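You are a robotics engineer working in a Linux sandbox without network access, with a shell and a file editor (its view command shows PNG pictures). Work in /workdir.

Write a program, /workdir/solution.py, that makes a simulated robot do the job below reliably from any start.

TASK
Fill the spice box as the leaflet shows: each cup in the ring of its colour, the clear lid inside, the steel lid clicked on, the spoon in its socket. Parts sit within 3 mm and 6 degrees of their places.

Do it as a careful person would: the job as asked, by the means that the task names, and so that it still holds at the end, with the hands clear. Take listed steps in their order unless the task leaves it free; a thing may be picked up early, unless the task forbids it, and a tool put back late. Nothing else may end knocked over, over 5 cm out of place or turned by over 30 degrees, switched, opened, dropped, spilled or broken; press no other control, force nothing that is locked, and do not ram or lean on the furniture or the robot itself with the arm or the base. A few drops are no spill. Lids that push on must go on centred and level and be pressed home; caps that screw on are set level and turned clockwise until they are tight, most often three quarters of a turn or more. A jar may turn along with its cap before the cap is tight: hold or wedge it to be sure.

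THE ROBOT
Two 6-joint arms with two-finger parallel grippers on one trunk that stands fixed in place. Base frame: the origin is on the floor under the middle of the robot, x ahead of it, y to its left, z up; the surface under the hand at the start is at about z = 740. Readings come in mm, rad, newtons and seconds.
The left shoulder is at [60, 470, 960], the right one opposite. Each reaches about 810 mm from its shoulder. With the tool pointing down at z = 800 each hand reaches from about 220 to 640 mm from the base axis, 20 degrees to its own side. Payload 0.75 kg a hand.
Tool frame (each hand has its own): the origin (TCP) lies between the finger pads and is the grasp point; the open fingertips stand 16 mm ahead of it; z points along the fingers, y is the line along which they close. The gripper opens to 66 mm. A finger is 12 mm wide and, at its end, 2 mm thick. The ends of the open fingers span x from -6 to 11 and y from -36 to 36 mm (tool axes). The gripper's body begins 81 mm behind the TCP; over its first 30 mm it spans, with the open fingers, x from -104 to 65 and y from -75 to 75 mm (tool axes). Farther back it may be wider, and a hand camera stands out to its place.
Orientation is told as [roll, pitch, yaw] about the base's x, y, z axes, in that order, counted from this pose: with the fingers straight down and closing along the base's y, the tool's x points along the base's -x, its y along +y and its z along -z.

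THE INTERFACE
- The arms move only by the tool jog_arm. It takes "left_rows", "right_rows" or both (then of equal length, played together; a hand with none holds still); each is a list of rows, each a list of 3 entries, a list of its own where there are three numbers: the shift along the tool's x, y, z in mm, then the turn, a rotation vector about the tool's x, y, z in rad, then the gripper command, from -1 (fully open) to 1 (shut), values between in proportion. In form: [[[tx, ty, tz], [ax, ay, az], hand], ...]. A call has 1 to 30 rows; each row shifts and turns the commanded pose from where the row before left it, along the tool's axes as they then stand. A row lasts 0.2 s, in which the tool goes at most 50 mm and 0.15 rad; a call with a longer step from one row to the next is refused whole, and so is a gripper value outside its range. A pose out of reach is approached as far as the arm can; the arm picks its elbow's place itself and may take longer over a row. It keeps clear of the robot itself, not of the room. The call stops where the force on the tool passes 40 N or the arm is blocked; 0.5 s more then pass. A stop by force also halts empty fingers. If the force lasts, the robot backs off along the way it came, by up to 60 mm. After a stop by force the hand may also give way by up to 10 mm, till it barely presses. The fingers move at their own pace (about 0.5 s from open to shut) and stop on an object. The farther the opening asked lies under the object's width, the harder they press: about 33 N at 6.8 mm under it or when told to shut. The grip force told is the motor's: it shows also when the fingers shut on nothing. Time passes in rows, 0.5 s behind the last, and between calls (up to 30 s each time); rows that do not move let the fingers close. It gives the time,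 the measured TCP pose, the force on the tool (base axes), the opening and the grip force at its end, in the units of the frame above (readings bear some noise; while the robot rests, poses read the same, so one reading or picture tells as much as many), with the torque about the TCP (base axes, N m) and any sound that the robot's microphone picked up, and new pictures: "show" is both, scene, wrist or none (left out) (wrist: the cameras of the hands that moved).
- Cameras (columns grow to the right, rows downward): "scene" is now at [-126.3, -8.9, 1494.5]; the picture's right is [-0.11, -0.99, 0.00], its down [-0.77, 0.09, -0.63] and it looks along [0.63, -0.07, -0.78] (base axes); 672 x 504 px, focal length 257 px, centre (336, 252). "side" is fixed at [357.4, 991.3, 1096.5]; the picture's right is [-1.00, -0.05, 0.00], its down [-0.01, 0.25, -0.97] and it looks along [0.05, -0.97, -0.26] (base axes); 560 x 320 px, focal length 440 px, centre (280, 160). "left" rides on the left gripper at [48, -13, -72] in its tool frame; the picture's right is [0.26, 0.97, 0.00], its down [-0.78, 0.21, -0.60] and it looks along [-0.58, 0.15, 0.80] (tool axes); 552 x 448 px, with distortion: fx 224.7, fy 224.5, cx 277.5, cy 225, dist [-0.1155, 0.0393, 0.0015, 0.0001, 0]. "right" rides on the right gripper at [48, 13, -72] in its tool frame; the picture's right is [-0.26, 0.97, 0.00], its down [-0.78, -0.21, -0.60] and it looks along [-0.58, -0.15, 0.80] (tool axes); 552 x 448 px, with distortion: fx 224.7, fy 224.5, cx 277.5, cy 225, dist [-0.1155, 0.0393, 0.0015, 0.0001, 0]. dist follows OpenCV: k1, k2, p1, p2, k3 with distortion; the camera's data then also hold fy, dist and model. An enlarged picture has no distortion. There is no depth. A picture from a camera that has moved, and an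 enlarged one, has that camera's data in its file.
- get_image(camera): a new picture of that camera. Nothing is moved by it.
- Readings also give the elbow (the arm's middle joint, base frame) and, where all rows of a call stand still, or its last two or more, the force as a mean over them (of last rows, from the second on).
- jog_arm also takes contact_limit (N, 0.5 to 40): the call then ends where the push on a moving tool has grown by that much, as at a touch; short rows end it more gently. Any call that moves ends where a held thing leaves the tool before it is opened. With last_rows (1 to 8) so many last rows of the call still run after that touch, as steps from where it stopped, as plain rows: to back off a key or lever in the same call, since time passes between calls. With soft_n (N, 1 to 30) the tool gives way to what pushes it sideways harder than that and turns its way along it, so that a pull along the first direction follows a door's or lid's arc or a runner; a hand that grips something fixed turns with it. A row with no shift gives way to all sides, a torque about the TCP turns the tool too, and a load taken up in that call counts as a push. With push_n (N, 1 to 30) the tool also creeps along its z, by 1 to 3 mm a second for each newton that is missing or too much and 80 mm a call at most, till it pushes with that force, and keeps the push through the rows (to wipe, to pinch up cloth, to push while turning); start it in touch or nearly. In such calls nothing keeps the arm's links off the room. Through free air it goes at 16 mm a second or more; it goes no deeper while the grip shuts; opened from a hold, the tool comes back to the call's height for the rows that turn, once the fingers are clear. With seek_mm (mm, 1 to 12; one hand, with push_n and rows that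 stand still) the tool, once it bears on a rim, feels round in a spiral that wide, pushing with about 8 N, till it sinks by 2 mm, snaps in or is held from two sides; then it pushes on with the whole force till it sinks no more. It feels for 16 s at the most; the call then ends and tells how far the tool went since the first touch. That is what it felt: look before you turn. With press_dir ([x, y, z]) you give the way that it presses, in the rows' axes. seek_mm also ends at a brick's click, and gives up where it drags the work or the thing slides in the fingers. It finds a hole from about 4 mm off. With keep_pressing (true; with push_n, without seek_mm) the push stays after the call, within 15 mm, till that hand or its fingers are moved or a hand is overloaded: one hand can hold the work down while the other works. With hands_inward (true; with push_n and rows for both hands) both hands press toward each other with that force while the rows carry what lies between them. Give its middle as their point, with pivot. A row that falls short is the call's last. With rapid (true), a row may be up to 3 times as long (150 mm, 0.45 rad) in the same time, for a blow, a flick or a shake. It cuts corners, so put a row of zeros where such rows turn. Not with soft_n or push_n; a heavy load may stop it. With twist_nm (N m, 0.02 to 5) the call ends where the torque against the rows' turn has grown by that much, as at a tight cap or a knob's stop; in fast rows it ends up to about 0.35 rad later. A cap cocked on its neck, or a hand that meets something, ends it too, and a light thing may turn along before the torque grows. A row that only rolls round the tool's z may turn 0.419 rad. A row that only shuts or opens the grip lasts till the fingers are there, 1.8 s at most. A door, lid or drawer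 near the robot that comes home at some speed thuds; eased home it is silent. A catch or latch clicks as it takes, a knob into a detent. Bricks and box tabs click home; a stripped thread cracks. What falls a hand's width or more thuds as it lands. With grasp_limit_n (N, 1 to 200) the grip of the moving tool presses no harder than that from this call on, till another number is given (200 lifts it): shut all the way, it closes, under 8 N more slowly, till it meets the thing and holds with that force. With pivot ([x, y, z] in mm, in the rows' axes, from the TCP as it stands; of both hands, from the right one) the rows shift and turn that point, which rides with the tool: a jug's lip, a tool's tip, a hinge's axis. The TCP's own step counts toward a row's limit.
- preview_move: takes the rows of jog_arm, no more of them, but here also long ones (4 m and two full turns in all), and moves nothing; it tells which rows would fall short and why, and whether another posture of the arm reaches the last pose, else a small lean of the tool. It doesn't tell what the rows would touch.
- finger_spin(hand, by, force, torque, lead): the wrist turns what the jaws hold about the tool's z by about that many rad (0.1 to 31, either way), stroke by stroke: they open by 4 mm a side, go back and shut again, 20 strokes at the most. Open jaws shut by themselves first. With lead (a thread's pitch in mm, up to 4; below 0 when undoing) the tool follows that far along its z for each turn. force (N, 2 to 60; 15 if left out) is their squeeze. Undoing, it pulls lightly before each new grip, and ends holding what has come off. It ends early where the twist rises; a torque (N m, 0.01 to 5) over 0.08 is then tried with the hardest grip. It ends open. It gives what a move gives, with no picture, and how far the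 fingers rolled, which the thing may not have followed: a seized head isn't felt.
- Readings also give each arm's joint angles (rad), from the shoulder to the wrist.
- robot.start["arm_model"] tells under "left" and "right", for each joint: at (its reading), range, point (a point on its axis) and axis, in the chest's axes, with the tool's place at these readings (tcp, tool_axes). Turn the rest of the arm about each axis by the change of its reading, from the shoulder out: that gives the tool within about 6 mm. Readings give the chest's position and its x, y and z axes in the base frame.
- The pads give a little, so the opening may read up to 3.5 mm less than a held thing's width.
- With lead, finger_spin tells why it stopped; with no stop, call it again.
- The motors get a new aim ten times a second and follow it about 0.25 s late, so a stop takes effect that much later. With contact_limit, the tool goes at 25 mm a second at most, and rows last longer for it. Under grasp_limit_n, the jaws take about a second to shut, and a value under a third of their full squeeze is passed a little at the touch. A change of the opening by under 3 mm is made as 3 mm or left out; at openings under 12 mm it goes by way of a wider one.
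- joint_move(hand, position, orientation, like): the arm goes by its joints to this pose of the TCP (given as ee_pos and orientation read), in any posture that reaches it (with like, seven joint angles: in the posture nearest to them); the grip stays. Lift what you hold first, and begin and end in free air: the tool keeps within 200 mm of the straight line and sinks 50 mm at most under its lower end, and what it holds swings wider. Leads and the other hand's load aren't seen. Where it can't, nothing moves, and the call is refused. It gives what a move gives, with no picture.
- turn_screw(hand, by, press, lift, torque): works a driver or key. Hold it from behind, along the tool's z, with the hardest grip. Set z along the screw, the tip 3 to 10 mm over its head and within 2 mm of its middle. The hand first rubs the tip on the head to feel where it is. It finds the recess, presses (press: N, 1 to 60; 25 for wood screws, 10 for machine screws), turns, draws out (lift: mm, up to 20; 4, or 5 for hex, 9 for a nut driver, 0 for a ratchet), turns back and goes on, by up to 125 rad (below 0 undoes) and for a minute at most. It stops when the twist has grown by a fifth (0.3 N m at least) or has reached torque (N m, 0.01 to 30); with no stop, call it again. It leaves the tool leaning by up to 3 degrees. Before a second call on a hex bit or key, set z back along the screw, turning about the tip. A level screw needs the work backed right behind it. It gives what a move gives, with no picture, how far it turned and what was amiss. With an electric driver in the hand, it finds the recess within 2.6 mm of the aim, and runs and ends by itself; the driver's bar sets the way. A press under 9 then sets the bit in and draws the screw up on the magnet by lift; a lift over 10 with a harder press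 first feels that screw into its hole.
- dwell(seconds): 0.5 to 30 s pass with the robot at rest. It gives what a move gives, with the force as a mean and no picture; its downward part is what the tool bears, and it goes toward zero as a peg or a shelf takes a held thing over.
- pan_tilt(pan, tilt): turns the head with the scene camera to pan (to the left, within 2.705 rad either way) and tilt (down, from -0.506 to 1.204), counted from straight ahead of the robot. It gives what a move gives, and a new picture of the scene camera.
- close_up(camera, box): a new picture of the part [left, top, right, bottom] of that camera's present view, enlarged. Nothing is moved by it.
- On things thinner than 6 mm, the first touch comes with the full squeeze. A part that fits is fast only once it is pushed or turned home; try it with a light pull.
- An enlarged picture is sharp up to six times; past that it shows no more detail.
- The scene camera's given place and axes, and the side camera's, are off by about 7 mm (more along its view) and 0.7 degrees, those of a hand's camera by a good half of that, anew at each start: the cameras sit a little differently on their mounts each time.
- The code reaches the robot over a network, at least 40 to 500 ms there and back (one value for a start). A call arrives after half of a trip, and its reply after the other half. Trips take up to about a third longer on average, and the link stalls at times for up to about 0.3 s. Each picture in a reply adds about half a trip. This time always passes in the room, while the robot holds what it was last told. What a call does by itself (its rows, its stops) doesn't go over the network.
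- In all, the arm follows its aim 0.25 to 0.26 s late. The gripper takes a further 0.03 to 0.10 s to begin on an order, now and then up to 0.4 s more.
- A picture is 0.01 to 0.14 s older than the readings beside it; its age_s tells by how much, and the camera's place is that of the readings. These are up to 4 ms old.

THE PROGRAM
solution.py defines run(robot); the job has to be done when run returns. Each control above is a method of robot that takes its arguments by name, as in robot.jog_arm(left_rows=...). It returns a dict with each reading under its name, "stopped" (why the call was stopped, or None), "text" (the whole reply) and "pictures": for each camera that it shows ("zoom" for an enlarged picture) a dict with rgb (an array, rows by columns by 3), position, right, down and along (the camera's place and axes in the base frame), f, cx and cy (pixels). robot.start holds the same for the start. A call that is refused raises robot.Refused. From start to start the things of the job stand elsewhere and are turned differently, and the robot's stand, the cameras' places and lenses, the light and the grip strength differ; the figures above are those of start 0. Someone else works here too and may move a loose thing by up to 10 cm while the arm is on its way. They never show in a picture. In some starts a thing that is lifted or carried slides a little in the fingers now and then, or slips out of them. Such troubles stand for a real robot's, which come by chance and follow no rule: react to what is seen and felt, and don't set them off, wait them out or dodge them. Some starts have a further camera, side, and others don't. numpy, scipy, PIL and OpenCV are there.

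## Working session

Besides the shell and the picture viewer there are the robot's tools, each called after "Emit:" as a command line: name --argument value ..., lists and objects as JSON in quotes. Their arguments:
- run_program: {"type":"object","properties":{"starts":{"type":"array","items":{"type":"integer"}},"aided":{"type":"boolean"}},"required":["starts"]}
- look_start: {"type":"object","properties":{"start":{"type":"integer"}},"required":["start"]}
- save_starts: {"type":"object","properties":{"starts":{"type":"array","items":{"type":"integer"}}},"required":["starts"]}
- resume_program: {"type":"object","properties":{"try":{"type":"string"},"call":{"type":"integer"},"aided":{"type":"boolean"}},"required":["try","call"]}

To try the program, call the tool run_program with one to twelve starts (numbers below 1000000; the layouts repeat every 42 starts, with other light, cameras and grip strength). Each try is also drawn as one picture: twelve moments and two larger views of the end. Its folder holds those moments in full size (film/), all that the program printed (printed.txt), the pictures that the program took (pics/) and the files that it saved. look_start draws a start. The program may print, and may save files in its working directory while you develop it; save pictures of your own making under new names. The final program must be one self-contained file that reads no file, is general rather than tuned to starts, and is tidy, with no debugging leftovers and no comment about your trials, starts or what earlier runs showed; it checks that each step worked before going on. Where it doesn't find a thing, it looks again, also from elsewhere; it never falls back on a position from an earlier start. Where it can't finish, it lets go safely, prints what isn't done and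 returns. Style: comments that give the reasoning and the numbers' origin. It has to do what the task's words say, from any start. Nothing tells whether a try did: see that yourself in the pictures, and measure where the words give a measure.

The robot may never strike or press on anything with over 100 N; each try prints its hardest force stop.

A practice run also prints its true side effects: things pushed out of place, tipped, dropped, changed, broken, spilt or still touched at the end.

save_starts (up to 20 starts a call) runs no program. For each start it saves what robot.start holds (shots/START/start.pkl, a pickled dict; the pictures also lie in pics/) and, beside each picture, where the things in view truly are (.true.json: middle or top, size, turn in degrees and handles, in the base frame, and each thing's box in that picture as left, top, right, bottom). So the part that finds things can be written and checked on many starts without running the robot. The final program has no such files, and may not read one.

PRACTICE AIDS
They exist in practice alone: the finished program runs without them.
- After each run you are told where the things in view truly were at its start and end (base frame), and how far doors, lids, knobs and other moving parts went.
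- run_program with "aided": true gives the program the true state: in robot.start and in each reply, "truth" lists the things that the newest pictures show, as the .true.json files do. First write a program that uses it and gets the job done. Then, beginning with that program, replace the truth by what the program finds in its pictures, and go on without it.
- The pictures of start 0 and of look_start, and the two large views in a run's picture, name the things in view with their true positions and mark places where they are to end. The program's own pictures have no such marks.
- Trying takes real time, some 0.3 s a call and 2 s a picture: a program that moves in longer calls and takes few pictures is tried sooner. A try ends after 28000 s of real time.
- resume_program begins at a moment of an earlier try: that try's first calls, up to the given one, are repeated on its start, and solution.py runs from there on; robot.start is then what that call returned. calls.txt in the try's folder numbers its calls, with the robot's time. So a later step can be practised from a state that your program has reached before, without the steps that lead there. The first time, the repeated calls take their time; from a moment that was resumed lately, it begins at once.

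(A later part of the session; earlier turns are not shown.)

```bash
cd /workdir/dev; cat src/40_* src/50_*
```

```text
# ------------------------------------------------------------- what is believed about the scene

# What no calibration explains (lens, rounding, the picture's age) is new in every picture.
SHAKE = [0.15, 0.15, 0.3, 0.0007, 0.0007, 0.0007]
HEAD_SHAKE = [1.5, 1.5, 1.5, 0.0007, 0.0007, 0.0007]      # the head looks from seven times as far


class Belief:
    """One Kalman filter over named blocks, each a pose or a vector of six numbers."""

    def __init__(self):
        self.value, self.rows, self.cov = {}, {}, np.zeros((0, 0))

    def put(self, name, value, spread):
        """Start a block afresh; spread is its covariance or its six standard deviations."""
        if name not in self.rows:
            self.rows[name] = np.arange(6) + len(self.cov)
            self.cov = np.pad(self.cov, (0, 6))
        self.value[name] = value
        self.cov[self.rows[name]] = self.cov[:, self.rows[name]] = 0
        self.loosen(name, spread)

    def loosen(self, name, spread):
        self.cov[np.ix_(self.rows[name], self.rows[name])] += spread if np.ndim(spread) == 2 else np.diag(spread) ** 2

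    def changed(self, change, names):
        value = dict(self.value)
        for name in names:
            d = change[self.rows[name]]
            value[name] = nudged(value[name], d) if value[name].ndim == 2 else value[name] + d
        return value

    def slope(self, model, names, change):
        """The pose that `model` gives after a change of the state, and its derivative by the state."""
        value = self.changed(change, names)
        T, H = model(value), np.zeros((6, len(self.cov)))
        for name in names:
            for row in self.rows[name]:
                step = change.copy()
                step[row] += 1e-4
                H[:, row] = between(T, model({**value, name: self.changed(step, [name])[name]})) / 1e-4
        return T, H

    def predict(self, model, names):
        T, H = self.slope(model, names, np.zeros(len(self.cov)))
        return T, H @ self.cov @ H.T

    def update(self, model, names, seen, info, pull):
        """Take in a sighting. It is linearised twice because the first errors are several degrees."""
        change = np.zeros(len(self.cov))
        for _ in range(2):
            T, H = self.slope(model, names, change)
            gain = self.cov @ H.T @ inv(np.eye(6) + info @ H @ self.cov @ H.T)
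            change = gain @ (pull - info @ (between(seen, T) - H @ change))
        self.value = self.changed(change, self.rows)
        self.cov = self.cov - gain @ info @ H @ self.cov
        self.cov = (self.cov + self.cov.T) / 2


class Thing:
    """A thing of the job. Its pose is kept relative to its parent: a hand, another thing or nothing.

    solids (x, y, r, height) are what a hand has to keep clear of. `sure` is the share of its edge
    points that has to lie on edges of a picture for it to count as seen there. It stands level on a
    board if its middle is `base` or more inside the board's edge. `turns` says that its yaw matters.
    """

    def __init__(self, name, shape, solids, sure, base, turns=False):
        self.name, self.shape, self.solids, self.sure, self.base = name, shape, solids, sure, base
        self.turns, self.parent, self.known = turns, None, False
        self.radius, self.height = (solids[0][2], max(s[3] for s in solids)) if solids else (0, 0)
        self.middle = self.height / 2 * UP

    def middle_height(self, T):
        """How high its middle is above what it rests on. The spoon lies on its handle, 6 mm thick."""
        return abs(T[2, 2]) * self.height / 2 + np.sin(tilt_of(T)) * (3 if self.shape is SPOON else self.radius)

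    def spread(self, across, height, tilt, yaw, T=np.eye(4), pivot=(0, 0, 0)):
        """A covariance for its pose T if it tips about `pivot`; a round thing's yaw is left out."""
        cov = np.diag([across, across, height, tilt, tilt, max(yaw * self.turns, 1e-3)]) ** 2
        cov[:3, :3] = T[:3, :3].T @ cov[:3, :3] @ T[:3, :3]
        lever = np.eye(6)
        lever[:3, 3:] = np.cross(pivot, np.eye(3)).T
        return lever @ cov @ lever.T

    def play(self, share=1.0):
        """How far it can shift where it is seated. The spoon can lean by 5 degrees, in block or socket."""
        if self.shape is SPOON:
            return self.spread(0.4, 0.3, 0.05 * share, 0.03 * share, pivot=13 * UP)
        return self.spread(0.7 * share, 0.5, 0.005 * share, 0.02 * share)


class World:
    """The things, the errors of arms and cameras, and the looking that keeps them up to date.

    The readings come from the motors, and the true hand lies up to 6 degrees from them. Six joint
    offsets an arm and the camera's place on the hand explain that to within a millimetre, so they
    are estimated along with the things from every picture.
    """

    def __init__(self, robot):
        self.robot, self.belief, self.arms = robot, Belief(), {}
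        self.belief.put("scene", pose(), [7, 7, 10, 0.7 * DEG, 0.7 * DEG, 0.7 * DEG])
        self.belief.put("shake", pose(), SHAKE)
        self.box = Thing("box", BOX, [(0, 0, BOX_OUT, BOX_TOP), (0, SOCKET_Y, 7, SOCKET_TOP)], 0.45, 25, True)
        self.holder = Thing("holder", HOLDER, [(0, 0, 83, HOLDER_TOP)], 0.45, 80, True)
        self.cups = [Thing(name, cup_shape(SPICE_COLOURS[name]), [(0, 0, CUP_RADIUS, CUP_TOP)], 0.42, 12)
                     for name in RINGS]
        self.clear_lid = Thing("clear lid", CLEAR_LID, [(0, 0, 83, 3), (0, 0, 10, 21)], 0.45, 25)
        self.steel_lid = Thing("steel lid", STEEL_LID, [(0, 0, 91, 11), (0, 0, 81, 29), (0, 0, 13, 49)], 0.45, 25)
        self.spoon = Thing("spoon", SPOON, [(0, 0, 12, 83)], 0.45, 0, True)
        self.block = Thing("spoon block", BLOCK, [(0, 0, 20, 22)], 0.5, 0, True)
        self.boards = [Thing(side + " board", BOARD, [], 0.55, 0, True) for side in ("right", "left")]
        self.things = [*self.boards, self.box, self.holder, self.steel_lid, self.clear_lid, self.block,
                       *self.cups, self.spoon]
        self.table_edge, self.heard = None, ""

    # Poses, as functions of the filter's values.

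    def chain(self, thing):
        """A thing and all that it rides on."""
        return [] if thing is None else [thing] + self.chain(thing.parent)

    def at(self, thing, value=None):
        value = value or self.belief.value
        if isinstance(thing, Arm):
            return forward(thing.name, thing.q + value[thing.name])
        return value[thing.name] if thing.parent is None else self.at(thing.parent, value) @ value[thing.name]

    def camera(self, view, value=None):
        value = value or self.belief.value
        if view.arm is None:
            return view.told @ value["scene"] @ value["shake"]
        return self.at(view.arm, value) @ value[view.arm.mount] @ value["shake"]

    def settle(self, thing, T, spread, parent=None):
        """From now on the thing is at T relative to `parent`."""
        thing.parent, thing.known = parent, True
        self.belief.put(thing.name, T, spread)

    def lose(self, thing):
        """The thing is not where it was believed to be; that place is kept as a hint."""
        self.settle(thing, self.at(thing), np.ones(6))
        thing.known = False

    def others(self, *but):
        return [t for t in self.things if t not in but and all(link.known for link in self.chain(t))]

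    def riders(self, thing):
        """The shapes of what rides on a thing, with their poses in its axes."""
        return [(t.shape, inv(self.at(thing)) @ self.at(t)) for t in self.things if thing in self.chain(t)[1:]]

    def inside_boards(self, points):
        """How far points lie inside the edge of a board, seen from above; negative beside the boards."""
        depths = [(BOARD_HALF - np.abs(apply(inv(self.at(b)), points)[..., :2])).min(-1)
                  for b in self.boards if b.known]
        return np.max(depths, 0) if depths else -np.inf

    def back_edge(self):
        """The x at which the boards end. Some 60 mm behind it stands the leaflet."""
        return max([self.at(b)[0, 3] + BOARD_HALF[0] for b in self.boards if b.known], default=700)

    def rest(self, thing, p):
        """What a thing with its middle over p rests on: its height, and the doubt in that and in the tilt."""
        if thing in self.boards:
            return TABLE, 0.5, 0.002
        for other in self.others(thing, self.spoon, *self.boards):
            overlap = thing.radius + other.radius - norm(p[:2] - self.at(other)[:2, 3])
            if thing is not self.box and other.parent is None and overlap > 9:
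                return self.at(other)[2, 3] + 0.45 * other.height, 0.3 * other.height, 0.2
        if thing is self.spoon:      # on the table, on a board, across its edge or in the socket
            return TABLE + 5, 6, 0.07
        depth = self.inside_boards(p)
        if depth > thing.base or depth < -thing.radius - 3:
            return TABLE + BOARD_TOP * (depth > 0), 0.5, 0.002
        # Across a board's edge a cup leans by 20 degrees, a wide part by 5.
        return TABLE + BOARD_TOP * (0.9 if depth > 20 else 0.5), 5, 0.2 if thing.radius < 30 else 0.07

    # Pictures.

    def picture(self, arm=None, box=None):
        """A picture from a hand or from the head, enlarged if a box is given."""
        name = arm.name if arm else "scene"
        if box is None:
            view = View(self.robot.get_image(camera=name)["pictures"][name], arm)
        else:
            view = View(self.robot.close_up(camera=name, box=[int(v) for v in box])["pictures"]["zoom"], arm)
        if arm:
            arm.q = joints(arm.name, view.told @ inv(arm.told_mount))
        self.belief.put("shake", pose(), SHAKE if arm else HEAD_SHAKE)
        return view

    def enlarged(self, wide, p, times):
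        """A new picture of the part of a camera's whole view that lies round the point p."""
        half = wide.size / times / 2
        middle = np.clip(wide.pixels(apply(inv(self.camera(wide)), p)), half, wide.size - half)
        return self.picture(wide.arm, np.r_[middle - half, middle + half])

    def in_sight(self, view, thing, T, points, camera):
        """Which points of a thing at T no other thing and no finger hides from the camera."""
        points, eye, free = apply(T, points), camera[:3, 3], np.ones(len(points), bool)
        screens = [(t.shape, self.at(t)) for t in self.others() if thing not in self.chain(t)]
        screens += [(shape, T @ place) for shape, place in self.riders(thing)]
        if view.arm:
            screens.append((fingers(view.arm.opening)[1], camera @ inv(self.belief.value[view.arm.mount])))
        elif isinstance(thing.parent, Arm):
            screens.append((fingers(thing.parent.opening)[1], self.at(thing.parent)))
        for shape, place in screens:
            free &= ~shape.hides(apply(inv(place), points), apply(inv(place), eye))
        return free

    def visible(self, view, thing, C, camera):
        """Edge points, some 4 px apart, of a thing at C in the camera's axes that the picture can show."""
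        eye = inv(C)[:3, 3]
        points, along = thing.shape.edges(eye, 4 * norm(eye) / view.focal[0])
        X = apply(C, points)
        keep = view.inside(view.pixels(X)) & (X[:, 2] > 20) & ~thing.shape.hides(points, eye)
        keep &= self.in_sight(view, thing, camera @ C, points, camera)
        return points[keep], along[keep]

    def model(self, view, thing):
        names = ["shake"] + ([view.arm.name, view.arm.mount] if view.arm else ["scene"])
        names += [link.name for link in self.chain(thing) if link.name not in names]
        return lambda value: inv(self.camera(view, value)) @ self.at(thing, value), names

    def match(self, view, thing, place, expected, prior):
        """Fit a thing to a picture. Unless a hand holds it, what hides it is judged with it at `place`."""
        held = isinstance(thing.parent, Arm)
        return fit(view.softened() if thing.shape.faint else view, expected, prior,
                   lambda C: self.visible(view, thing, C, place @ inv(expected if held else C)))

    def observe(self, view, thing, slack=None, news_only=False):
        """Look for a thing in a picture and learn from it: True, False, or None if it is out of sight.

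        With a slack, the thing may have shifted that much; this is believed if it fits clearly better.
        `news_only` is for a view that was had before, whose errors must not be counted twice.
        """
        expected, prior = self.belief.predict(*self.model(view, thing))
        seen = self.match(view, thing, self.at(thing), expected, prior)
        if seen is None:
            return None
        moved = slack is not None and self.match(view, thing, self.at(thing), expected, prior + slack)
        if moved and moved.share > max(seen.share + 0.07, thing.sure):
            self.belief.loosen(thing.name, slack)
            self.take_in(view, thing, moved)
            return True
        if seen.share > thing.sure and not news_only:
            self.take_in(view, thing, seen)
        return bool(seen.share > thing.sure)

    def take_in(self, view, thing, seen):
        """Learn from a fit, allowing for edges that lie a quarter pixel or 0.1 mm off the shape's."""
        eye, size = inv(seen.pose)[:3, 3], thing.radius or BOARD_HALF[0]
        fault = np.hypot(0.1, 0.25 * norm(eye) / view.focal[0])
        floor = np.diag([1, 1, 1, size ** -2, size ** -2, size ** -2]) * fault ** 2
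        floor[:3, :3] += np.outer(eye, eye) * (fault / size) ** 2      # distance is judged by size
        keep = inv(np.eye(6) + seen.info @ floor)
        self.belief.update(*self.model(view, thing), seen.pose, keep @ seen.info, keep @ seen.pull)

    def find_fingers(self, arm):
        """The fingers' outline tells where the camera truly sits on the hand."""
        view = self.picture(arm)
        outline = fingers(arm.opening)[0].edges(None, 1.2)

        def model(value):
            return inv(value[arm.mount] @ value["shake"])

        names = [arm.mount, "shake"]
        seen = fit(view, *self.belief.predict(model, names), lambda C: outline)
        if seen.share > 0.6:
            self.belief.update(model, names, seen.pose, seen.info, seen.pull)
        return seen.share > 0.6


# ------------------------------------------------------------------- looking over the table

# How good a find is, the picture and the fit, the pose fitted, and the pose and doubt that the fit began with.
Find = namedtuple("Find", "merit view seen found place spread")


def best_of(scored, n):
    return [T for _, T in sorted(scored, key=lambda pair: -pair[0])[:n]]


def leaning(tilts, apart):
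    """Attitudes at some tilts (degrees), with their axes about `apart` degrees from each other."""
    return [rot_z(a) @ rot_y(tilt * DEG) for tilt in tilts
            for a in np.linspace(0, 2 * np.pi, int(360 * np.sin(tilt * DEG) / apart) + 1, endpoint=False)]


class Survey:
    """One camera's view of the table: known things are checked, missing ones searched for all over."""

    def __init__(self, world, wide):
        self.world, self.wide = world, wide
        # Enlarged three times, a picture from the head covers a whole board and a cup is 35 px wide.
        self.views = [wide] if wide.arm else [world.enlarged(wide, (450, y, TABLE + 20), 3) for y in (-308, 0, 308)]
        for view in self.views:
            bright = view.rgb.sum(2)
            table = np.median(view.rgb[bright > np.percentile(bright, 55)], 0)
            view.colour = np.log((cv2.GaussianBlur(view.rgb, (0, 0), 0.8) + 0.01) / table)

    def view_of(self, p):
        def off_centre(view):
            return abs(view.pixels(apply(inv(self.world.camera(view)), p))[0] - view.size[0] / 2)

        return min(self.views, key=off_centre)

    def confirm(self, thing):
        """Whether a thing is still about where it was; what is covered is taken to be."""
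        world, T = self.world, self.world.at(thing)
        view, slack = self.view_of(T[:3, 3]), thing.spread(4, 1, 0.01, 0.05, T)
        if thing in world.cups and tilt_of(T) < 1 and self.tint(view, thing, T) < 0.25:
            return False
        if thing is world.spoon:
            view, slack = world.enlarged(self.wide, apply(T, thing.middle), 6), thing.play() if thing.parent else slack
        return world.observe(view, thing, slack, news_only=True) is not False

    def tint(self, view, thing, T, shifts=None):
        """How well the picture shows a thing's colours (0 to 1), at T or else at T plus each shift."""
        shape, camera = thing.shape, self.world.camera(view)
        shown = ~shape.hides(shape.spots, apply(inv(T), camera[:3, 3]))
        if shifts is None:
            shifts = np.zeros((1, 1, 3))
            shown &= self.world.in_sight(view, thing, T, shape.spots, camera)
        if shown.sum() < np.clip(len(shown), 1, 4):
            return np.full(len(shifts), 0.4)
        uv = view.pixels(apply(inv(camera), apply(T, shape.spots[shown]) + shifts))
        error = sample(view.colour, uv) - shape.colours[shown]
        # Shade changes the brightness by much more than the hue.
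        shade = error.mean(2, keepdims=True)
        return np.exp(-0.5 * ((shade[..., 0] / 0.3) ** 2 + ((error - shade) ** 2).sum(2) / 0.13 ** 2)).mean(1)

    def metal(self, view, thing, T, shifts):
        """How free of hue (0 to 1) the picture is on the side of a cup that faces the camera."""
        camera = self.world.camera(view)
        side = thing.middle + thing.radius * unit(apply(inv(T), camera[:3, 3]) * [1, 1, 0])
        colour = sample(view.colour, view.pixels(apply(inv(camera), apply(T, side) + shifts)))[:, 0]
        return np.exp(-0.5 * (colour.std(1) / 0.2) ** 2)

    def explain_away(self, view):
        """Keep only thin edges, not shading, and blank those of known things lest they pass for another's."""
        world, camera, free = self.world, self.world.camera(view), np.ones(view.size[::-1], np.float32)
        for thing in world.others():
            C = inv(camera) @ world.at(thing)
            for u, v in view.pixels(apply(C, world.visible(view, thing, C, camera)[0])):
                cv2.circle(free, (round(u), round(v)), 3, 0, -1)
        fine, coarse = (cv2.GaussianBlur(view.field, (0, 0), blur) for blur in (1.3, 3.5))
        view.unexplained = (2.6 * fine - 2.5 * coarse) * cv2.GaussianBlur(free, (0, 0), 1.3)[..., None]

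    def scan(self, thing, T, half=48, step=3, colours=None, view=None):
        """The best match of edges and colours within a square round T: its score and pose."""
        view = view or self.view_of(T[:3, 3])
        C = inv(self.world.camera(view)) @ T
        eye = inv(C)[:3, 3]
        points, along = thing.shape.edges(eye, 4)
        keep = np.ones(len(points), bool)
        for shape, place in [(thing.shape, pose())] + self.world.riders(thing):
            keep &= ~shape.hides(apply(inv(place), points), apply(inv(place), eye))
        keep = np.flatnonzero(keep)[::1 + keep.sum() // 130]
        normal = view.linearised(C, points[keep], along[keep])[1]
        grid = np.arange(-half, half + 0.1, step)
        shifts = np.stack(np.meshgrid(grid, grid, [0]), -1).reshape(-1, 1, 3)
        uv = view.pixels(apply(C, points[keep]) + shifts @ T[:3, :3] @ C[:3, :3].T)
        match = (sample(view.unexplained, uv) * doubled(normal)).sum(2) * view.inside(uv)
        # Edges of each of three directions have to match, or a long straight edge would pass for much.
        group = (np.arctan2(normal[:, 0], normal[:, 1]) * 3 / np.pi).round() % 3
        means = [match[:, group == k].mean(1) for k in range(3) if (group == k).sum() > 4]
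        score = np.sqrt(np.maximum(means, 0)).mean(0) ** 2
        if colours:
            score *= 0.15 + colours(view, thing, T, shifts)
        return score.max(), shifted(T, shifts[score.argmax(), 0])

    def sweep(self, thing, turns, z, ys=(-600, 601), count=3, behind=65, **how):
        """The best few matches over the table, for some orientations and a height of the thing's middle."""
        # The search ends at the leaflet, whose drawings would pass for the real parts.
        far = self.world.back_edge() + behind
        tiles = np.arange(far - 48, (self.world.table_edge or far - 480) - 40, -96)
        found = [self.scan(thing, pose((x, y, z) - R @ thing.middle, R), **how) for R in turns
                 for x in tiles for y in np.arange(*ys, 96)]
        best = []
        for T in best_of(found, len(found)):
            if len(best) < count and all(norm(apply(T - other, thing.middle)) > 25 for other in best):
                best.append(T)
        return best

    def standing(self, thing):
        """Finds of an upright thing. One that can be turned is placed first and turned second."""
        world, z = self.world, TABLE + 6 + thing.height / 2
        if thing in world.boards:
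            ys = (-480, -100) if thing is world.boards[0] else (192, 500)
            turns = [rot_z(a * DEG) for a in range(-15, 16, 3)]
            rough = self.sweep(thing, turns, TABLE, ys, 3, step=4, colours=lambda *where: 4 * self.tint(*where) ** 4)
            return self.trials(thing, rough)
        if thing is world.spoon:      # it stands only in its block or in the socket
            holes = [world.at(t) @ T for t, T in ((world.block, pose()), (world.box, SOCKET)) if t.known]
            return [find for T in holes for find in self.close_look(thing, T, 6) if tilt_of(find.found) < 12 * DEG]
        turns = [rot_z(a * DEG) for a in (range(0, 60, 15) if thing is world.holder else [0])]
        rough = self.sweep(thing, turns, z, colours=None if thing in (world.box, world.holder) else self.tint)
        if thing.turns:
            yaws = np.arange(-42, 46, 6) if thing is world.block else np.arange(0, 360, 3)
            rough = [best_of((self.scan(thing, upright(T[:3, 3], a * DEG), 6, 2, self.tint) for a in yaws), 1)[0]
                     for T in rough]
        return self.trials(thing, rough)

    def fallen(self, thing):
        """Finds of a part that lies or leans. A cup may have rolled anywhere; the others stay near where they fell."""
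        world, finds = self.world, []
        if thing in world.cups:
            rough = self.sweep(thing, leaning((30, 60, 90), 25), TABLE + 27, count=12, behind=45, colours=self.metal)
        elif thing is world.spoon:
            ys = world.at(thing)[1, 3] + np.array([-96, 97])
            rough = self.sweep(thing, leaning([90], 4), TABLE + 8, ys, count=6, behind=45)
        else:
            rough = [world.at(thing)] if thing.radius > 80 and thing.name in world.belief.value else []
        for T in rough:
            finds += self.close_look(thing, T, 90 if thing.radius > 80 else 15)
            if any(find.merit > 0.7 for find in finds):
                break
        return finds

    def close_look(self, thing, T, half):
        """Finds of a part within `half` of T, from many attitudes tried on an enlarged picture."""
        if thing in self.world.cups:
            turns, times, step = leaning(range(0, 91, 15), 14), 6, 1.5
        elif thing is self.world.spoon:      # a lying one has its hollow up or down
            yaws = np.arange(0, 360, 20 if tilt_of(T) < 1 else 180) * DEG
            near = leaning((0, 6), 6) if tilt_of(T) < 1 else leaning(range(0, 21, 4), 4)
            turns, times, step = [T[:3, :3] @ R @ rot_z(a - yaw_of(R)) for R in near for a in yaws], 6, 1.5
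        else:      # the box is not high enough to prop a wide part up by more than 40 degrees
            yaws = yaw_of(T) + (np.arange(-30, 31, 10) * DEG if thing.turns else np.zeros(1))
            turns, times, step = [R @ rot_z(a - yaw_of(R)) for R in leaning(range(0, 41, 8), 8) for a in yaws], 3, 3
        middle = np.minimum(apply(T, thing.middle), [np.inf, np.inf, TABLE + 52])
        view = self.world.enlarged(self.wide, middle, times / 3 if self.wide.arm else times)
        self.explain_away(view)
        scores = (self.scan(thing, pose(middle - R @ thing.middle, R), half, step, view=view) for R in turns)
        return self.trials(thing, best_of(scores, 12), view)

    def trials(self, thing, poses, close=None):
        return [find for T in poses if (find := self.trial(thing, T, close))]

    def trial(self, thing, T, close=None):
        """Fit a thing at about T, moved along the line of sight to where it would rest: a Find or None.

        A thing that leans is fitted in a close view, and has to match better, as it has more ways to.
        """
        world, middle = self.world, apply(T, thing.middle)
        wide = self.view_of(middle)
        view, camera = close or wide, world.camera(close or wide)
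        z, doubt, tilt = world.rest(thing, middle)
        if close:
            doubt, tilt = max(doubt, 4), 0.12
        z += thing.middle_height(T)
        ray = middle - camera[:3, 3]
        T = shifted(T, ray * (z - middle[2]) / ray[2])
        if wide.arm and norm(ray) > 470:      # from farther off a cup is under 20 px wide in a hand's picture
            return None
        # Until the head camera is calibrated, the table may seem some 10 mm too near or too far.
        error = np.sqrt(world.belief.cov.diagonal()[world.belief.rows["scene"]])
        along = np.r_[T[:3, :3].T @ ray / ray[2] * (doubt + error[2]), 0, 0, 0]
        prior = thing.spread(4, 0.5, tilt + error[3], 0.08, T, thing.middle) + np.outer(along, along)
        seen = world.match(view, thing, T, inv(camera) @ T, prior)
        if close and seen and seen.share > thing.sure:      # it may have locked on to the wrong one of two rims
            again = [world.match(view, thing, T, inv(camera) @ T, prior) for _ in range(3)]
            seen = max(filter(None, [seen] + again), key=lambda s: s.share)
        if seen is None or seen.share < thing.sure + (0.17 if close else 0.1):
            return None
        found = camera @ seen.pose
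        if apply(found, thing.middle)[0] < (world.table_edge or 0) - 15:      # the table's rails can look like a cup
            return None
        if thing in world.cups and any(norm(apply(found - world.at(cup), cup.middle)) < 30
                                       for cup in world.others() if cup in world.cups):
            return None
        # Real things have 0.3 to 0.7 of their edges to themselves, and a tint of 0.6 or more. The spoon has
        # no tint to go by, and in a lying cup the spice is too dark to tell.
        own, tint = self.scan(thing, found, 0)[0], self.tint(wide, thing, found)[0]
        if own < (0.27 if thing is world.spoon else 0.15) or tint < 0.3 and tilt_of(found) < 1:
            return None
        merit = seen.share if close else seen.share * own * (0.5 + tint)
        yaw = 0.3 if tilt_of(T) < 1 else 0.02      # a lying spoon rests flat
        return Find(merit, view, seen, found, T, thing.spread(30, doubt, 2 * tilt, yaw, T, thing.middle))

    def hunt(self, things):
        """Search for those of the things that are missing, first for all of them upright and then in other poses."""
        world = self.world
        for search_for in (self.standing, self.fallen):
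            for thing in things:
                if thing is world.box and world.table_edge is None:
                    world.table_edge = self.table_edge()
                if thing is world.spoon and thing.name not in world.belief.value:
                    if world.block.known:      # it is laid out in its block, and is looked at before it is taken
                        world.settle(thing, pose(), thing.play(0.4), world.block)
                elif not thing.known:
                    self.take_best(thing, search_for)

    def take_best(self, thing, search_for):
        world = self.world
        for view in self.views:
            self.explain_away(view)
        best = max(search_for(thing), key=lambda find: find.merit, default=None)
        if best is None:
            return
        if search_for == self.standing and thing.base and world.rest(thing, apply(best.place, thing.middle))[2] > 0.1:
            best = max(self.close_look(thing, best.place, 12), key=lambda find: find.merit, default=best)
        world.settle(thing, best.place, best.spread)
        world.take_in(best.view, thing, best.seen)

    def table_edge(self):
        """The x of the table's front edge between the boards, where the bright top gives way to the dark below it."""
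        y = np.mean([self.world.at(board)[1, 3] if board.known else 0 for board in self.world.boards])
        view, xs = self.view_of((300, y, TABLE)), np.arange(130.0, 480)
        grid = np.stack(np.meshgrid(xs, y + np.arange(-100, 101, 10), [TABLE]), -1)[:, :, 0]
        uv = view.pixels(apply(inv(self.world.camera(view)), grid))
        lit = np.median(sample(view.colour, uv).mean(2) > -0.45, 0)
        return xs[np.argmax(np.convolve(lit, np.ones(15), "valid") == 15)]
```

```bash
cd /workdir/dev; cat src/60_* src/70_*
```

```text
# -------------------------------------------------------------------------------------- arms

class Arm:
    """One arm, steered by where its hand truly is.

    A joint comes to rest off its command by its sag, plus or minus its friction according to the way
    it last moved. Both are added to the command beforehand, and learnt anew from each free move.
    """

    def __init__(self, world, side):
        self.world, self.robot, self.name, self.mount = world, world.robot, side, side + " camera"
        self.parent, self.known = None, True      # as for a Thing, since things ride on a hand
        self.held, self.asked = None, 66.0
        self.take(self.robot.start)
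        self.aim = self.read
        self.told_mount = inv(self.read) @ View(self.robot.start["pictures"][side]).told
        world.belief.put(self.mount, self.told_mount, [3, 3, 4, 0.4 * DEG, 0.4 * DEG, 0.4 * DEG])
        self.forget_offsets()
        # Sag and friction a joint as measured with an empty hand, and how much they are to be trusted.
        self.lag = 1e-3 * np.array([[0, -18, -7, 0, -3, 0], [4.5, 13, 9, 2, 2, 6]]).T
        self.lag_cov = 1e-6 * np.array([np.diag([a * a, b * b])
                                        for a, b in zip((3, 10, 7, 3, 5, 3), (2, 4, 4, 2, 2, 3))])

    def forget_offsets(self):
        self.world.belief.put(self.name, np.zeros(6), np.full(6, 1.6 * DEG))
        self.calibrated, self.misses = False, 0

    def take(self, reply):
        self.reply, self.read = reply, read_pose(reply, self.name)
        self.q, self.opening = joints(self.name, self.read), reply[self.name + "_width"]
        self.world.heard += "".join(line for line in reply["text"].splitlines() if line.startswith("heard"))

    @property
    def here(self):
        return self.world.at(self)

    def reading_for(self, T):
        """The joint readings at which the hand truly is at T."""
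        return joints(self.name, T) - self.world.belief.value[self.name]

    def bearing(self, force, point):
        """How far past their place the joints have to be sent for a point on the hand to exert a force.

        A command that just lies deeper would also push sideways, the joints being unequally soft.
        """
        ends = [apply(forward(self.name, self.q + 1e-4 * d), point) for d in np.eye(6)]
        return (ends - apply(forward(self.name, self.q), point)) / 1e-4 @ force / 1000 / STIFFNESS

    def jump(self, T):
        """Go by the joints to a pose as it is read; for free air only."""
        turned = Rotation.from_matrix(T[:3, :3] @ DOWN).as_euler("xyz")
        self.take(self.robot.joint_move(hand=self.name, position=T[:3, 3].tolist(), orientation=turned.tolist()))
        self.aim = T

    def send(self, poses):
        """Command a run of poses. Returns why the robot stopped on the way, or None."""
        rows = []
        for T in poses:
            d = between(self.aim, T)
            # A row may take 50 mm and 0.15 rad.
            n = int(max(norm(d[:3]) / 48, norm(d[3:]) / 0.145)) + 1
            for step in [nudged(self.aim, d * (k + 1) / n) for k in range(n)]:
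                row, self.aim = between(self.aim, step), step
                rows.append([row[:3].tolist(), row[3:].tolist(), 1 - self.asked / 33])
        for k in range(0, len(rows), 30):
            self.take(self.robot.jog_arm(**{self.name + "_rows": rows[k:k + 30]}))
            if self.reply["stopped"]:
                self.aim = self.read      # after a stop the robot goes on from where the hand is
                return self.reply["stopped"]
        return None

    def ask_opening(self, width):
        """The fingers go to this width along with the next move."""
        self.asked = float(np.clip(width, 0, 66))

    def set_opening(self, width):
        self.ask_opening(width)
        self.send([self.aim])

    def path(self, start, goal, step):
        """Poses on the straight way. The hand turns about the vertical, so what it holds stays level."""
        D = goal[:3, :3] @ start[:3, :3].T
        q0, q1 = joints(self.name, start), joints(self.name, goal)
        # Of the two ways round, take the one on which the last joint does not run into its stop.
        twist = q1[0] - q0[0] - (q1[5] - q0[5])
        twist += wrap(yaw_of(D) - twist)
        rest = turn_of(start[:3, :3].T @ rot_z(-twist) @ goal[:3, :3])
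        shift = goal[:3, 3] - start[:3, 3]
        n = int(max(norm(shift) / step, (abs(twist) + norm(rest)) / 0.11)) + 1
        poses = []
        for s in np.arange(1, n + 1) / n:
            T = pose(start[:3, 3] + s * shift, rot_z(s * twist) @ start[:3, :3] @ turn(s * rest))
            w = wrist_of(self.name, T)
            over = norm(w[:2]) - np.sqrt(max(STRETCH ** 2 - w[2] ** 2, 0))
            poses.append(shifted(T, -max(over, 0) * unit(w * [1, 1, 0])))
        return poses

    def go(self, *goals, step=28, extra=None):
        """Move through some poses, `step` a row. Returns why the robot stopped on the way, or None.

        A move that ends in touch is given `extra`, joint angles to add for the force that it is to exert.
        """
        start = last = self.here
        poses, q, sense, travel = [], self.q, np.zeros(6), 0.0
        for goal in goals:
            for T in self.path(last, goal, step):
                change = self.reading_for(T) + (0 if extra is None else extra) - q
                q, travel = q + change, travel + norm(change)
                sense = np.clip(sense + change / 0.0006, -1, 1)
                poses.append(forward(self.name, q + self.lag[:, 0] + sense * self.lag[:, 1]))
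            last = goal
        stopped = self.send(poses + poses[-1:])
        length = norm(between(start, last) / [300, 300, 300, 2, 2, 2])
        self.world.belief.loosen(self.name, np.full(6, DRIFT * np.sqrt(length)))
        if extra is None and not stopped:
            self.learn(joints(self.name, self.aim) - self.q, sense, travel)
        return stopped

    def learn(self, lag, sense, travel):
        for j, wander in enumerate((1, 4, 4, 1.5, 2, 1.5)):
            self.lag_cov[j] += np.diag([1, 0.3]) * (wander * 1e-3) ** 2 * (2 * travel + 0.02)
            if abs(sense[j]) > 0.99:      # a joint that stood still tells nothing
                H = np.array([1, sense[j]])
                gain = self.lag_cov[j] @ H / (H @ self.lag_cov[j] @ H + 0.0008 ** 2)
                self.lag[j] += gain * (lag[j] - H @ self.lag[j])
                self.lag_cov[j] -= np.outer(gain, H @ self.lag_cov[j])

    def move(self, *goals, **how):
        """A move on which a stop means trouble."""
        stopped = self.go(*goals, **how)
        if stopped:
            raise Trouble(stopped.split(";")[0])

    def miss(self, goal, point=(0, 0, 0)):
        """How far a point that rides with the hand is from where it would be with the hand at `goal`."""
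        return apply(self.here, point) - apply(goal, point)

    def arrive(self, goal, across=1.2, height=1.5, point=(0, 0, 0), tries=5, step=15):
        """Move, and correct until one or more points are within the tolerances; the joints stick and slip.

        Returns how far to the side they are left.
        """
        while True:
            miss = np.atleast_2d(self.miss(goal, point))
            aside, turned = norm(miss[:, :2], axis=1).max(), norm(between(self.here, goal)[3:])
            if aside < across and np.abs(miss[:, 2]).max() < height and turned < 0.025 or not tries:
                return aside
            self.move(goal, step=step)
            tries -= 1



# ---------------------------------------------------------------------------------- planning

# The fingers toe in, so they bear near their tips; this is the middle of that patch in the tool's axes.
PINCH = np.array([2.5, 0.0, 11.0])
YAWS = np.arange(0, 360, 15) * DEG
# Leaning the hand is what lets it reach past 590 mm; beyond some 45 degrees its body meets the table.
LEANS = np.array([0, 10, 18, 25, 31, 37, 44, -10, -20, -30, -37, -44]) * DEG


def pinching(point, yaw, lean, deeper=0.0):
    R = tool_axes(yaw, lean)
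    return pose(point - R @ (PINCH - deeper * UP), R)


def above(T, height):
    """Back from a grasp: upward, but square to the line along which the fingers close."""
    return shifted(T, height * unit(UP - T[2, 1] * T[:3, 1]))


def hand_points(opening):
    """Points on the fingers, and on the rest of the hand: knuckles, rail, camera and bracket."""
    tips = [p for hand in (-1, 1) for z in (16, 10, 4, -4, -12, -22, -32) for p in finger_section(opening, z, hand)]
    out = opening / 2 + 28
    body = (brick((-25, 3, 31), (-out, -opening / 2, opening / 2, out), (-42,))
            + brick((-25, 0, 25), np.linspace(-75, 75, 9), (-81,))
            + brick((45, 62), np.linspace(-32, 32, 5), (-62,)) + brick((72,), np.linspace(-32, 32, 5), (-80,))
            + brick((-106, -80, -55), np.linspace(-30, 30, 4), (-98,)))
    return np.array(tips), np.array(body)


# How a kind of thing is taken: poses of the hand in its axes, what the shut fingers read, how wide they
# open for it, how far above the grasp the hand has to be for the fingertips to clear it, how much
# room it needs below it on the way in case it slides in the fingers, and how far it can turn in them.
Handling = namedtuple("Handling", "grasps width opening clear droop twist", defaults=[0.0])
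# Which hand takes a thing how, with the fingers how wide, and the poses at which it may leave it.
Plan = namedtuple("Plan", "price arm grasp opening goals")


def round_grasps(height):
    return [pinching(height * UP, yaw, lean) for yaw in YAWS for lean in LEANS]


# A cup is held 11 mm under its rim, so that the fingertips stay above the holder's plate. One that
# has fallen over has its -x side up, and can also be taken from there.
CUP_HOLD = Handling(round_grasps(32) + [pinching(26 * UP, flip, lean * DEG * np.cos(flip), 4)
                                        for flip in (0, np.pi) for lean in range(52, 125, 8)], 40.5, 56, 26, 14)
# The holder is held by the web between its middle ring and an outer one, the tips well under the plate.
# Being held off its middle, it can droop by 20 degrees, which is 38 mm at its far edge.
HOLDER_HOLD = Handling([pinching(centre / 2 + 10.5 * UP, np.arctan2(centre[1], centre[0]) + flip, lean)
                        for centre in list(RINGS.values())[1:] for flip in (-np.pi / 2, np.pi / 2) for lean in LEANS],
                       12.6, 30, 22, 45, 0.04)
CLEAR_LID_HOLD = Handling(round_grasps(12.5), 18.9, 40, 22, 24)
STEEL_LID_HOLD = Handling(round_grasps(41), 24.9, 46, 22, 24)
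# The spoon is held across the faces of its bowl, which fixes the way that the bowl looks. A lying one
# is held by its handle, with the lowest corner of the fingertips on what it lies on.
SPOON_HOLD = Handling([pinching(70 * UP, flip, lean) for flip in (-np.pi / 2, np.pi / 2) for lean in LEANS],
                      4.5, 26, 26, 14, 0.008)
HANDLE_GRASPS = [pinching(height * UP, flip, side * lean * DEG, (lean - 110) / 14) for height in (48, 36)
                 for flip in (0, np.pi) for side in (-1, 1) for lean in (50, 56, 62, 68, 76, 90)]
# Among the cups there is room for the fingers to open by 3.5 mm a side.
LOOSE = 7.0
SHOVE_OPENING = 50.0


class Planner:
    """Chooses hand, grasp and way by reach, joint limits and clearance."""

    def __init__(self, world):
        self.world = world
        self.hold = {cup: CUP_HOLD for cup in world.cups}
        self.hold.update({world.holder: HOLDER_HOLD, world.clear_lid: CLEAR_LID_HOLD,
                          world.steel_lid: STEEL_LID_HOLD, world.spoon: SPOON_HOLD})

    def solids(self, things, poses=None):
        """Upright tubes (x, y, radius, top, bore) that cover some things; only the box has a bore."""
        rows = [np.zeros(5)]
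        for thing, T in zip(things, poses or map(self.world.at, things)):
            lean = np.sin(tilt_of(T))
            for x, y, r, height in thing.solids:
                middle = apply(T, (x, y, height / 2))
                top = middle[2] + abs(T[2, 2]) * height / 2 + r * lean
                rows.append([middle[0], middle[1], r + lean * min(height / 2, 9), top, BOX_IN if r == BOX_OUT else -r])
        return np.array(rows)

    def clearance(self, points, solids):
        x, y, r, top, bore = solids.T
        away = np.hypot(points[:, :1] - x, points[:, 1:2] - y)
        beside, over = np.maximum(away - r, bore - away), points[:, 2:] - top
        return np.where((beside > 0) & (over > 0), np.hypot(beside, over), np.maximum(beside, over)).min()

    def reach_cost(self, arm, T):
        """The price of working at T and 45 mm above it; infinite if the arm cannot."""
        stretch = max(norm(wrist_of(arm.name, shifted(T, z * UP))) for z in (0, 45))
        if stretch > STRETCH - 2:
            return np.inf
        q = arm.reading_for(T)
        # Limits from the arm model, less a margin; the wrist must not be straight either.
        if q[1] > 1.18 or q[2] > 2.85 or abs(q[3]) > 1.4 or not 0.4 < q[4] < 2.1 or abs(q[5]) > 2.85:
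            return np.inf
        return (max(stretch - 520, 0) / 30) ** 2 + (q[5] / 2) ** 2 + (np.arccos(-T[2, 2]) / (18 * DEG)) ** 2

    def judge(self, arm, thing, opening, skip=()):
        """A function that prices the hand's pose T with the thing at a given place."""
        tips, body = hand_points(opening)
        solids, prices = self.solids(self.world.others(thing, *skip)), {}
        leaflet = self.world.back_edge() + 55

        def price(T, place):
            key = np.round(T * 20).astype(int).tobytes()
            if key not in prices:
                prices[key] = self.reach_cost(arm, T)
                if prices[key] < np.inf:
                    fine, coarse = apply(T, tips), apply(T, body)
                    # The fingertips may touch what the thing rests on.
                    floor = apply(place, thing.middle)[2] - thing.middle_height(place)
                    beside = np.r_[solids[:1], solids[solids[:, 3] > floor + 6]]
                    room = min(self.clearance(fine, beside), fine[:, 2].min() - floor + 4,
                               self.clearance(coarse, np.r_[solids, self.solids([thing], [place])]) - 5,
                               coarse[:, 2].min() - TABLE - 18,
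                               leaflet - max(fine[:, 0].max(), coarse[:, 0].max()))
                    prices[key] += 25 / room if room > 1 else np.inf
            return prices[key]

        return price

    def placing(self, arm, thing, grasps, goals):
        """For each grasp, the price and the pose of the goal that suits it best."""
        price = self.judge(arm, thing, self.hold[thing].width + LOOSE)
        # A cup that is let go on the edge of its foot has to rock upright by itself, which costs extra.
        extra = [4.0 * (0.2 < tilt_of(goal) < 1) for goal in goals]
        return [min(((price(goal @ G, goal) + more, goal) for goal, more in zip(goals, extra)), key=lambda o: o[0])
                for G in grasps]

    def carry(self, thing, start, goals, arm=None):
        """The best Plan for bringing a thing from `start` to one of the goals, or None.

        With an arm given, that hand is over the thing already and should not swing round for a small gain.
        """
        hold = self.hold[thing]
        grasps = HANDLE_GRASPS if thing is self.world.spoon and tilt_of(start) > 0.5 else hold.grasps
        for opening in (hold.opening, hold.width + LOOSE):
            plans = []
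            for hand in [arm] if arm else self.world.arms.values():
                price = self.judge(hand, thing, opening)
                taking = [(cost, G) for G in grasps if (cost := price(start @ G, start)) < np.inf]
                for (cost, G), (more, _) in zip(taking, self.placing(hand, thing, [G for _, G in taking], goals)):
                    swing = 1.5 * norm(between(hand.here, start @ G)[3:]) if arm else 0
                    if more < np.inf:
                        plans.append(Plan(cost + more + swing, hand, G, opening, goals))
            if plans:
                return min(plans, key=lambda plan: plan.price)
        return None

    def free_spots(self, thing, keep_clear=()):
        """Level places for a thing, 40 mm apart; first those that have room round them and are near it."""
        world, r = self.world, thing.radius
        solids = self.solids(world.others(thing))
        solids[:, 3:] = [9999, -999]
        right, left = (world.at(board)[1, 3] for board in world.boards)
        spots = []
        for x in np.arange(world.table_edge + r + 30, world.back_edge() - r, 15):
            for y in np.arange(right - BOARD_HALF[1], left + BOARD_HALF[1], 15):
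                p = np.array([x, y, TABLE])
                depth = world.inside_boards(p)
                room = min([self.clearance(p[None], solids)] + [norm(p[:2] - c[:2]) - far for c, far in keep_clear]) - r
                if room > 12 and (depth > max(thing.base, min(r, 40)) + 8 or depth < -r - 12):
                    p[2] += BOARD_TOP * (depth > 0)
                    spots.append((400 / min(room, 60) + norm(p - world.at(thing)[:3, 3]) / 60, p))
        apart = []
        for _, p in sorted(spots, key=lambda spot: spot[0]):
            if all(norm(p - other) > 40 for other in apart):
                apart.append(p)
        return apart

    def standing(self, thing, p):
        """The poses in which a thing may be let go so as to stand at p, in groups that come to the same."""
        if thing.turns:
            return [[upright(p, yaw)] for yaw in YAWS[::2]]
        poses = [upright(p, yaw) for yaw in YAWS]
        if thing in self.world.cups and tilt_of(self.world.at(thing)) > 30 * DEG:
            # A cup tips over only past 40 degrees, so from 20 it rocks upright. That spares the hand some lean.
            edge = np.array([CUP_FOOT, 0, 0])
            poses += [T @ pose(edge, rot_y(20 * DEG)) @ pose(-edge) for T in poses]
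        return [poses]

    def lying(self, thing, p):
        """The same for lying; a cup has its -x side up, the spoon whichever side it has up now."""
        over = thing is self.world.spoon and self.world.at(thing)[2, 0] > 0
        turns = [rot_z(yaw) @ rot_y(np.pi / 2) @ rot_z(np.pi * over) for yaw in YAWS[::2]]
        return [[pose(p + thing.middle_height(R) * UP - R @ thing.middle, R)] for R in turns]

    def by_way_of(self, thing, goals, keep_clear=()):
        """A Plan to set a thing down at a free spot from which it can go on to its goals, or None.

        What has fallen and cannot be stood up from where it is gets laid down in a better direction first.
        """
        start, spots = self.world.at(thing), self.free_spots(thing, keep_clear)[:30]
        for ways in [self.standing] * (thing is not self.world.spoon) + [self.lying] * bool(tilt_of(start) > 0.5):
            best = None
            for rank, p in enumerate(spots):
                if best and rank > best.price / 3:
                    break
                onward = self.standing(thing, p)[0] if ways == self.lying and thing in self.world.cups else goals
                for there in ways(thing, p):
                    first = self.carry(thing, start, there)
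                    second = first and self.carry(thing, there[0], onward)
                    if second and (best is None or first.price + second.price + rank < best.price):
                        best = first._replace(price=first.price + second.price + rank)
            if best:
                return best
        return None

    def way(self, arm, goal):
        """Poses up, across and down to a goal, no higher than it takes to clear all that stands there."""
        start, points = arm.here, np.vstack(hand_points(arm.opening))
        if norm((goal - start)[:2, 3]) < 15 and norm(between(start, goal)[3:]) < 0.15:
            return [goal]
        if arm.held:
            outline = [around(z * UP, arm.held.radius, 16) for z in (0, arm.held.solids[0][3])]
            points = np.vstack([points, apply(self.world.belief.value[arm.held.name], np.vstack(outline))])
        solids = self.solids(self.world.others(arm.held))
        room = self.hold[arm.held].droop if arm.held else 14
        for z in max(start[2, 3], goal[2, 3]) + np.arange(0, 200, 10):
            a, b = (shifted(T, (z - T[2, 3]) * UP) for T in (start, goal))
            swept = np.vstack([apply(T, points) for T in arm.path(a, b, 15)])
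            # A cup or the box may have been moved into the way unseen, so stay above those everywhere.
            if swept[:, 2].min() > TABLE + BOX_TOP + room - 3 and self.clearance(swept, solids) > room - 3:
                break
        return [a, b, goal]

    # Sliding the box.

    def beyond_reach(self, p):
        """How much too far out a place is for the box.

        Within these distances of the shoulders a lean of 25 degrees takes the right hand to the farthest
        ring and the left hand to the middle.
        """
        return max(norm((p - SHOULDER["right"])[:2]) - 605, norm((p - SHOULDER["left"])[:2]) - 640, 0)

    def workplace(self):
        """The nearest place for the box that both arms reach, on the bare table between the boards."""
        world, here = self.world, self.world.at(self.world.box)
        outline = np.r_[around((0, 0, 0), BOX_OUT + 8, 24), around(SOCKET_Y * here[:3, 1], 18, 8)]
        places = [np.array([x, y, TABLE]) for x in world.table_edge + BOX_OUT + np.arange(10, 250, 5)
                  for y in np.arange(-100, 150, 4)]
        places = [p for p in places if world.inside_boards(p + outline).max() < 0]
        return min(places, key=lambda p: 10 * self.beyond_reach(p) + norm(p - here[:3, 3]), default=here[:3, 3])

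    def shove(self, target, only=None):
        """How to slide the box to a target: the arm, and the poses at which its fingers begin and end.

        Two open fingers side by side keep the round box between them. They draw it by the inside of its
        wall, as deep as what is in it allows, or push it by the outside.
        """
        world, box, here = self.world, self.world.box, self.world.at(self.world.box)
        shift = (target - here[:3, 3]) * [1, 1, 0]
        way, tips = unit(shift), hand_points(SHOVE_OPENING)[0]
        load = [thing for thing in world.others() if box in world.chain(thing)]
        solids, options = self.solids(load), []
        for arm in [only] if only else world.arms.values():
            price = self.judge(arm, box, SHOVE_OPENING, skip=load)
            for back, depth in ((0, 30), (0, 20), (0, 12), (0, 3), (150, 25)):
                for flip in (0, np.pi):
                    for lean in LEANS:
                        T = pinching(here[:3, 3] - back * way + (BOX_TOP - depth) * UP,
                                     np.arctan2(way[1], way[0]) + flip, lean)
                        free = next((s for s in range(150) if self.clearance(apply(T, tips) + s * way, solids) < 0), 0)
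                        first, last = shifted(T, (free - 14) * way), shifted(T, free * way + shift)
                        if free > 20:
                            cost = price(first, here) + self.reach_cost(arm, last) + 60 / depth
                            options.append((cost + 2 * (not arm.calibrated), arm, first, last))
        cost, *best = min(options, key=lambda o: o[0], default=[np.inf])
        if cost == np.inf:
            raise Trouble("no hand can get at the box to slide it")
        return best
```

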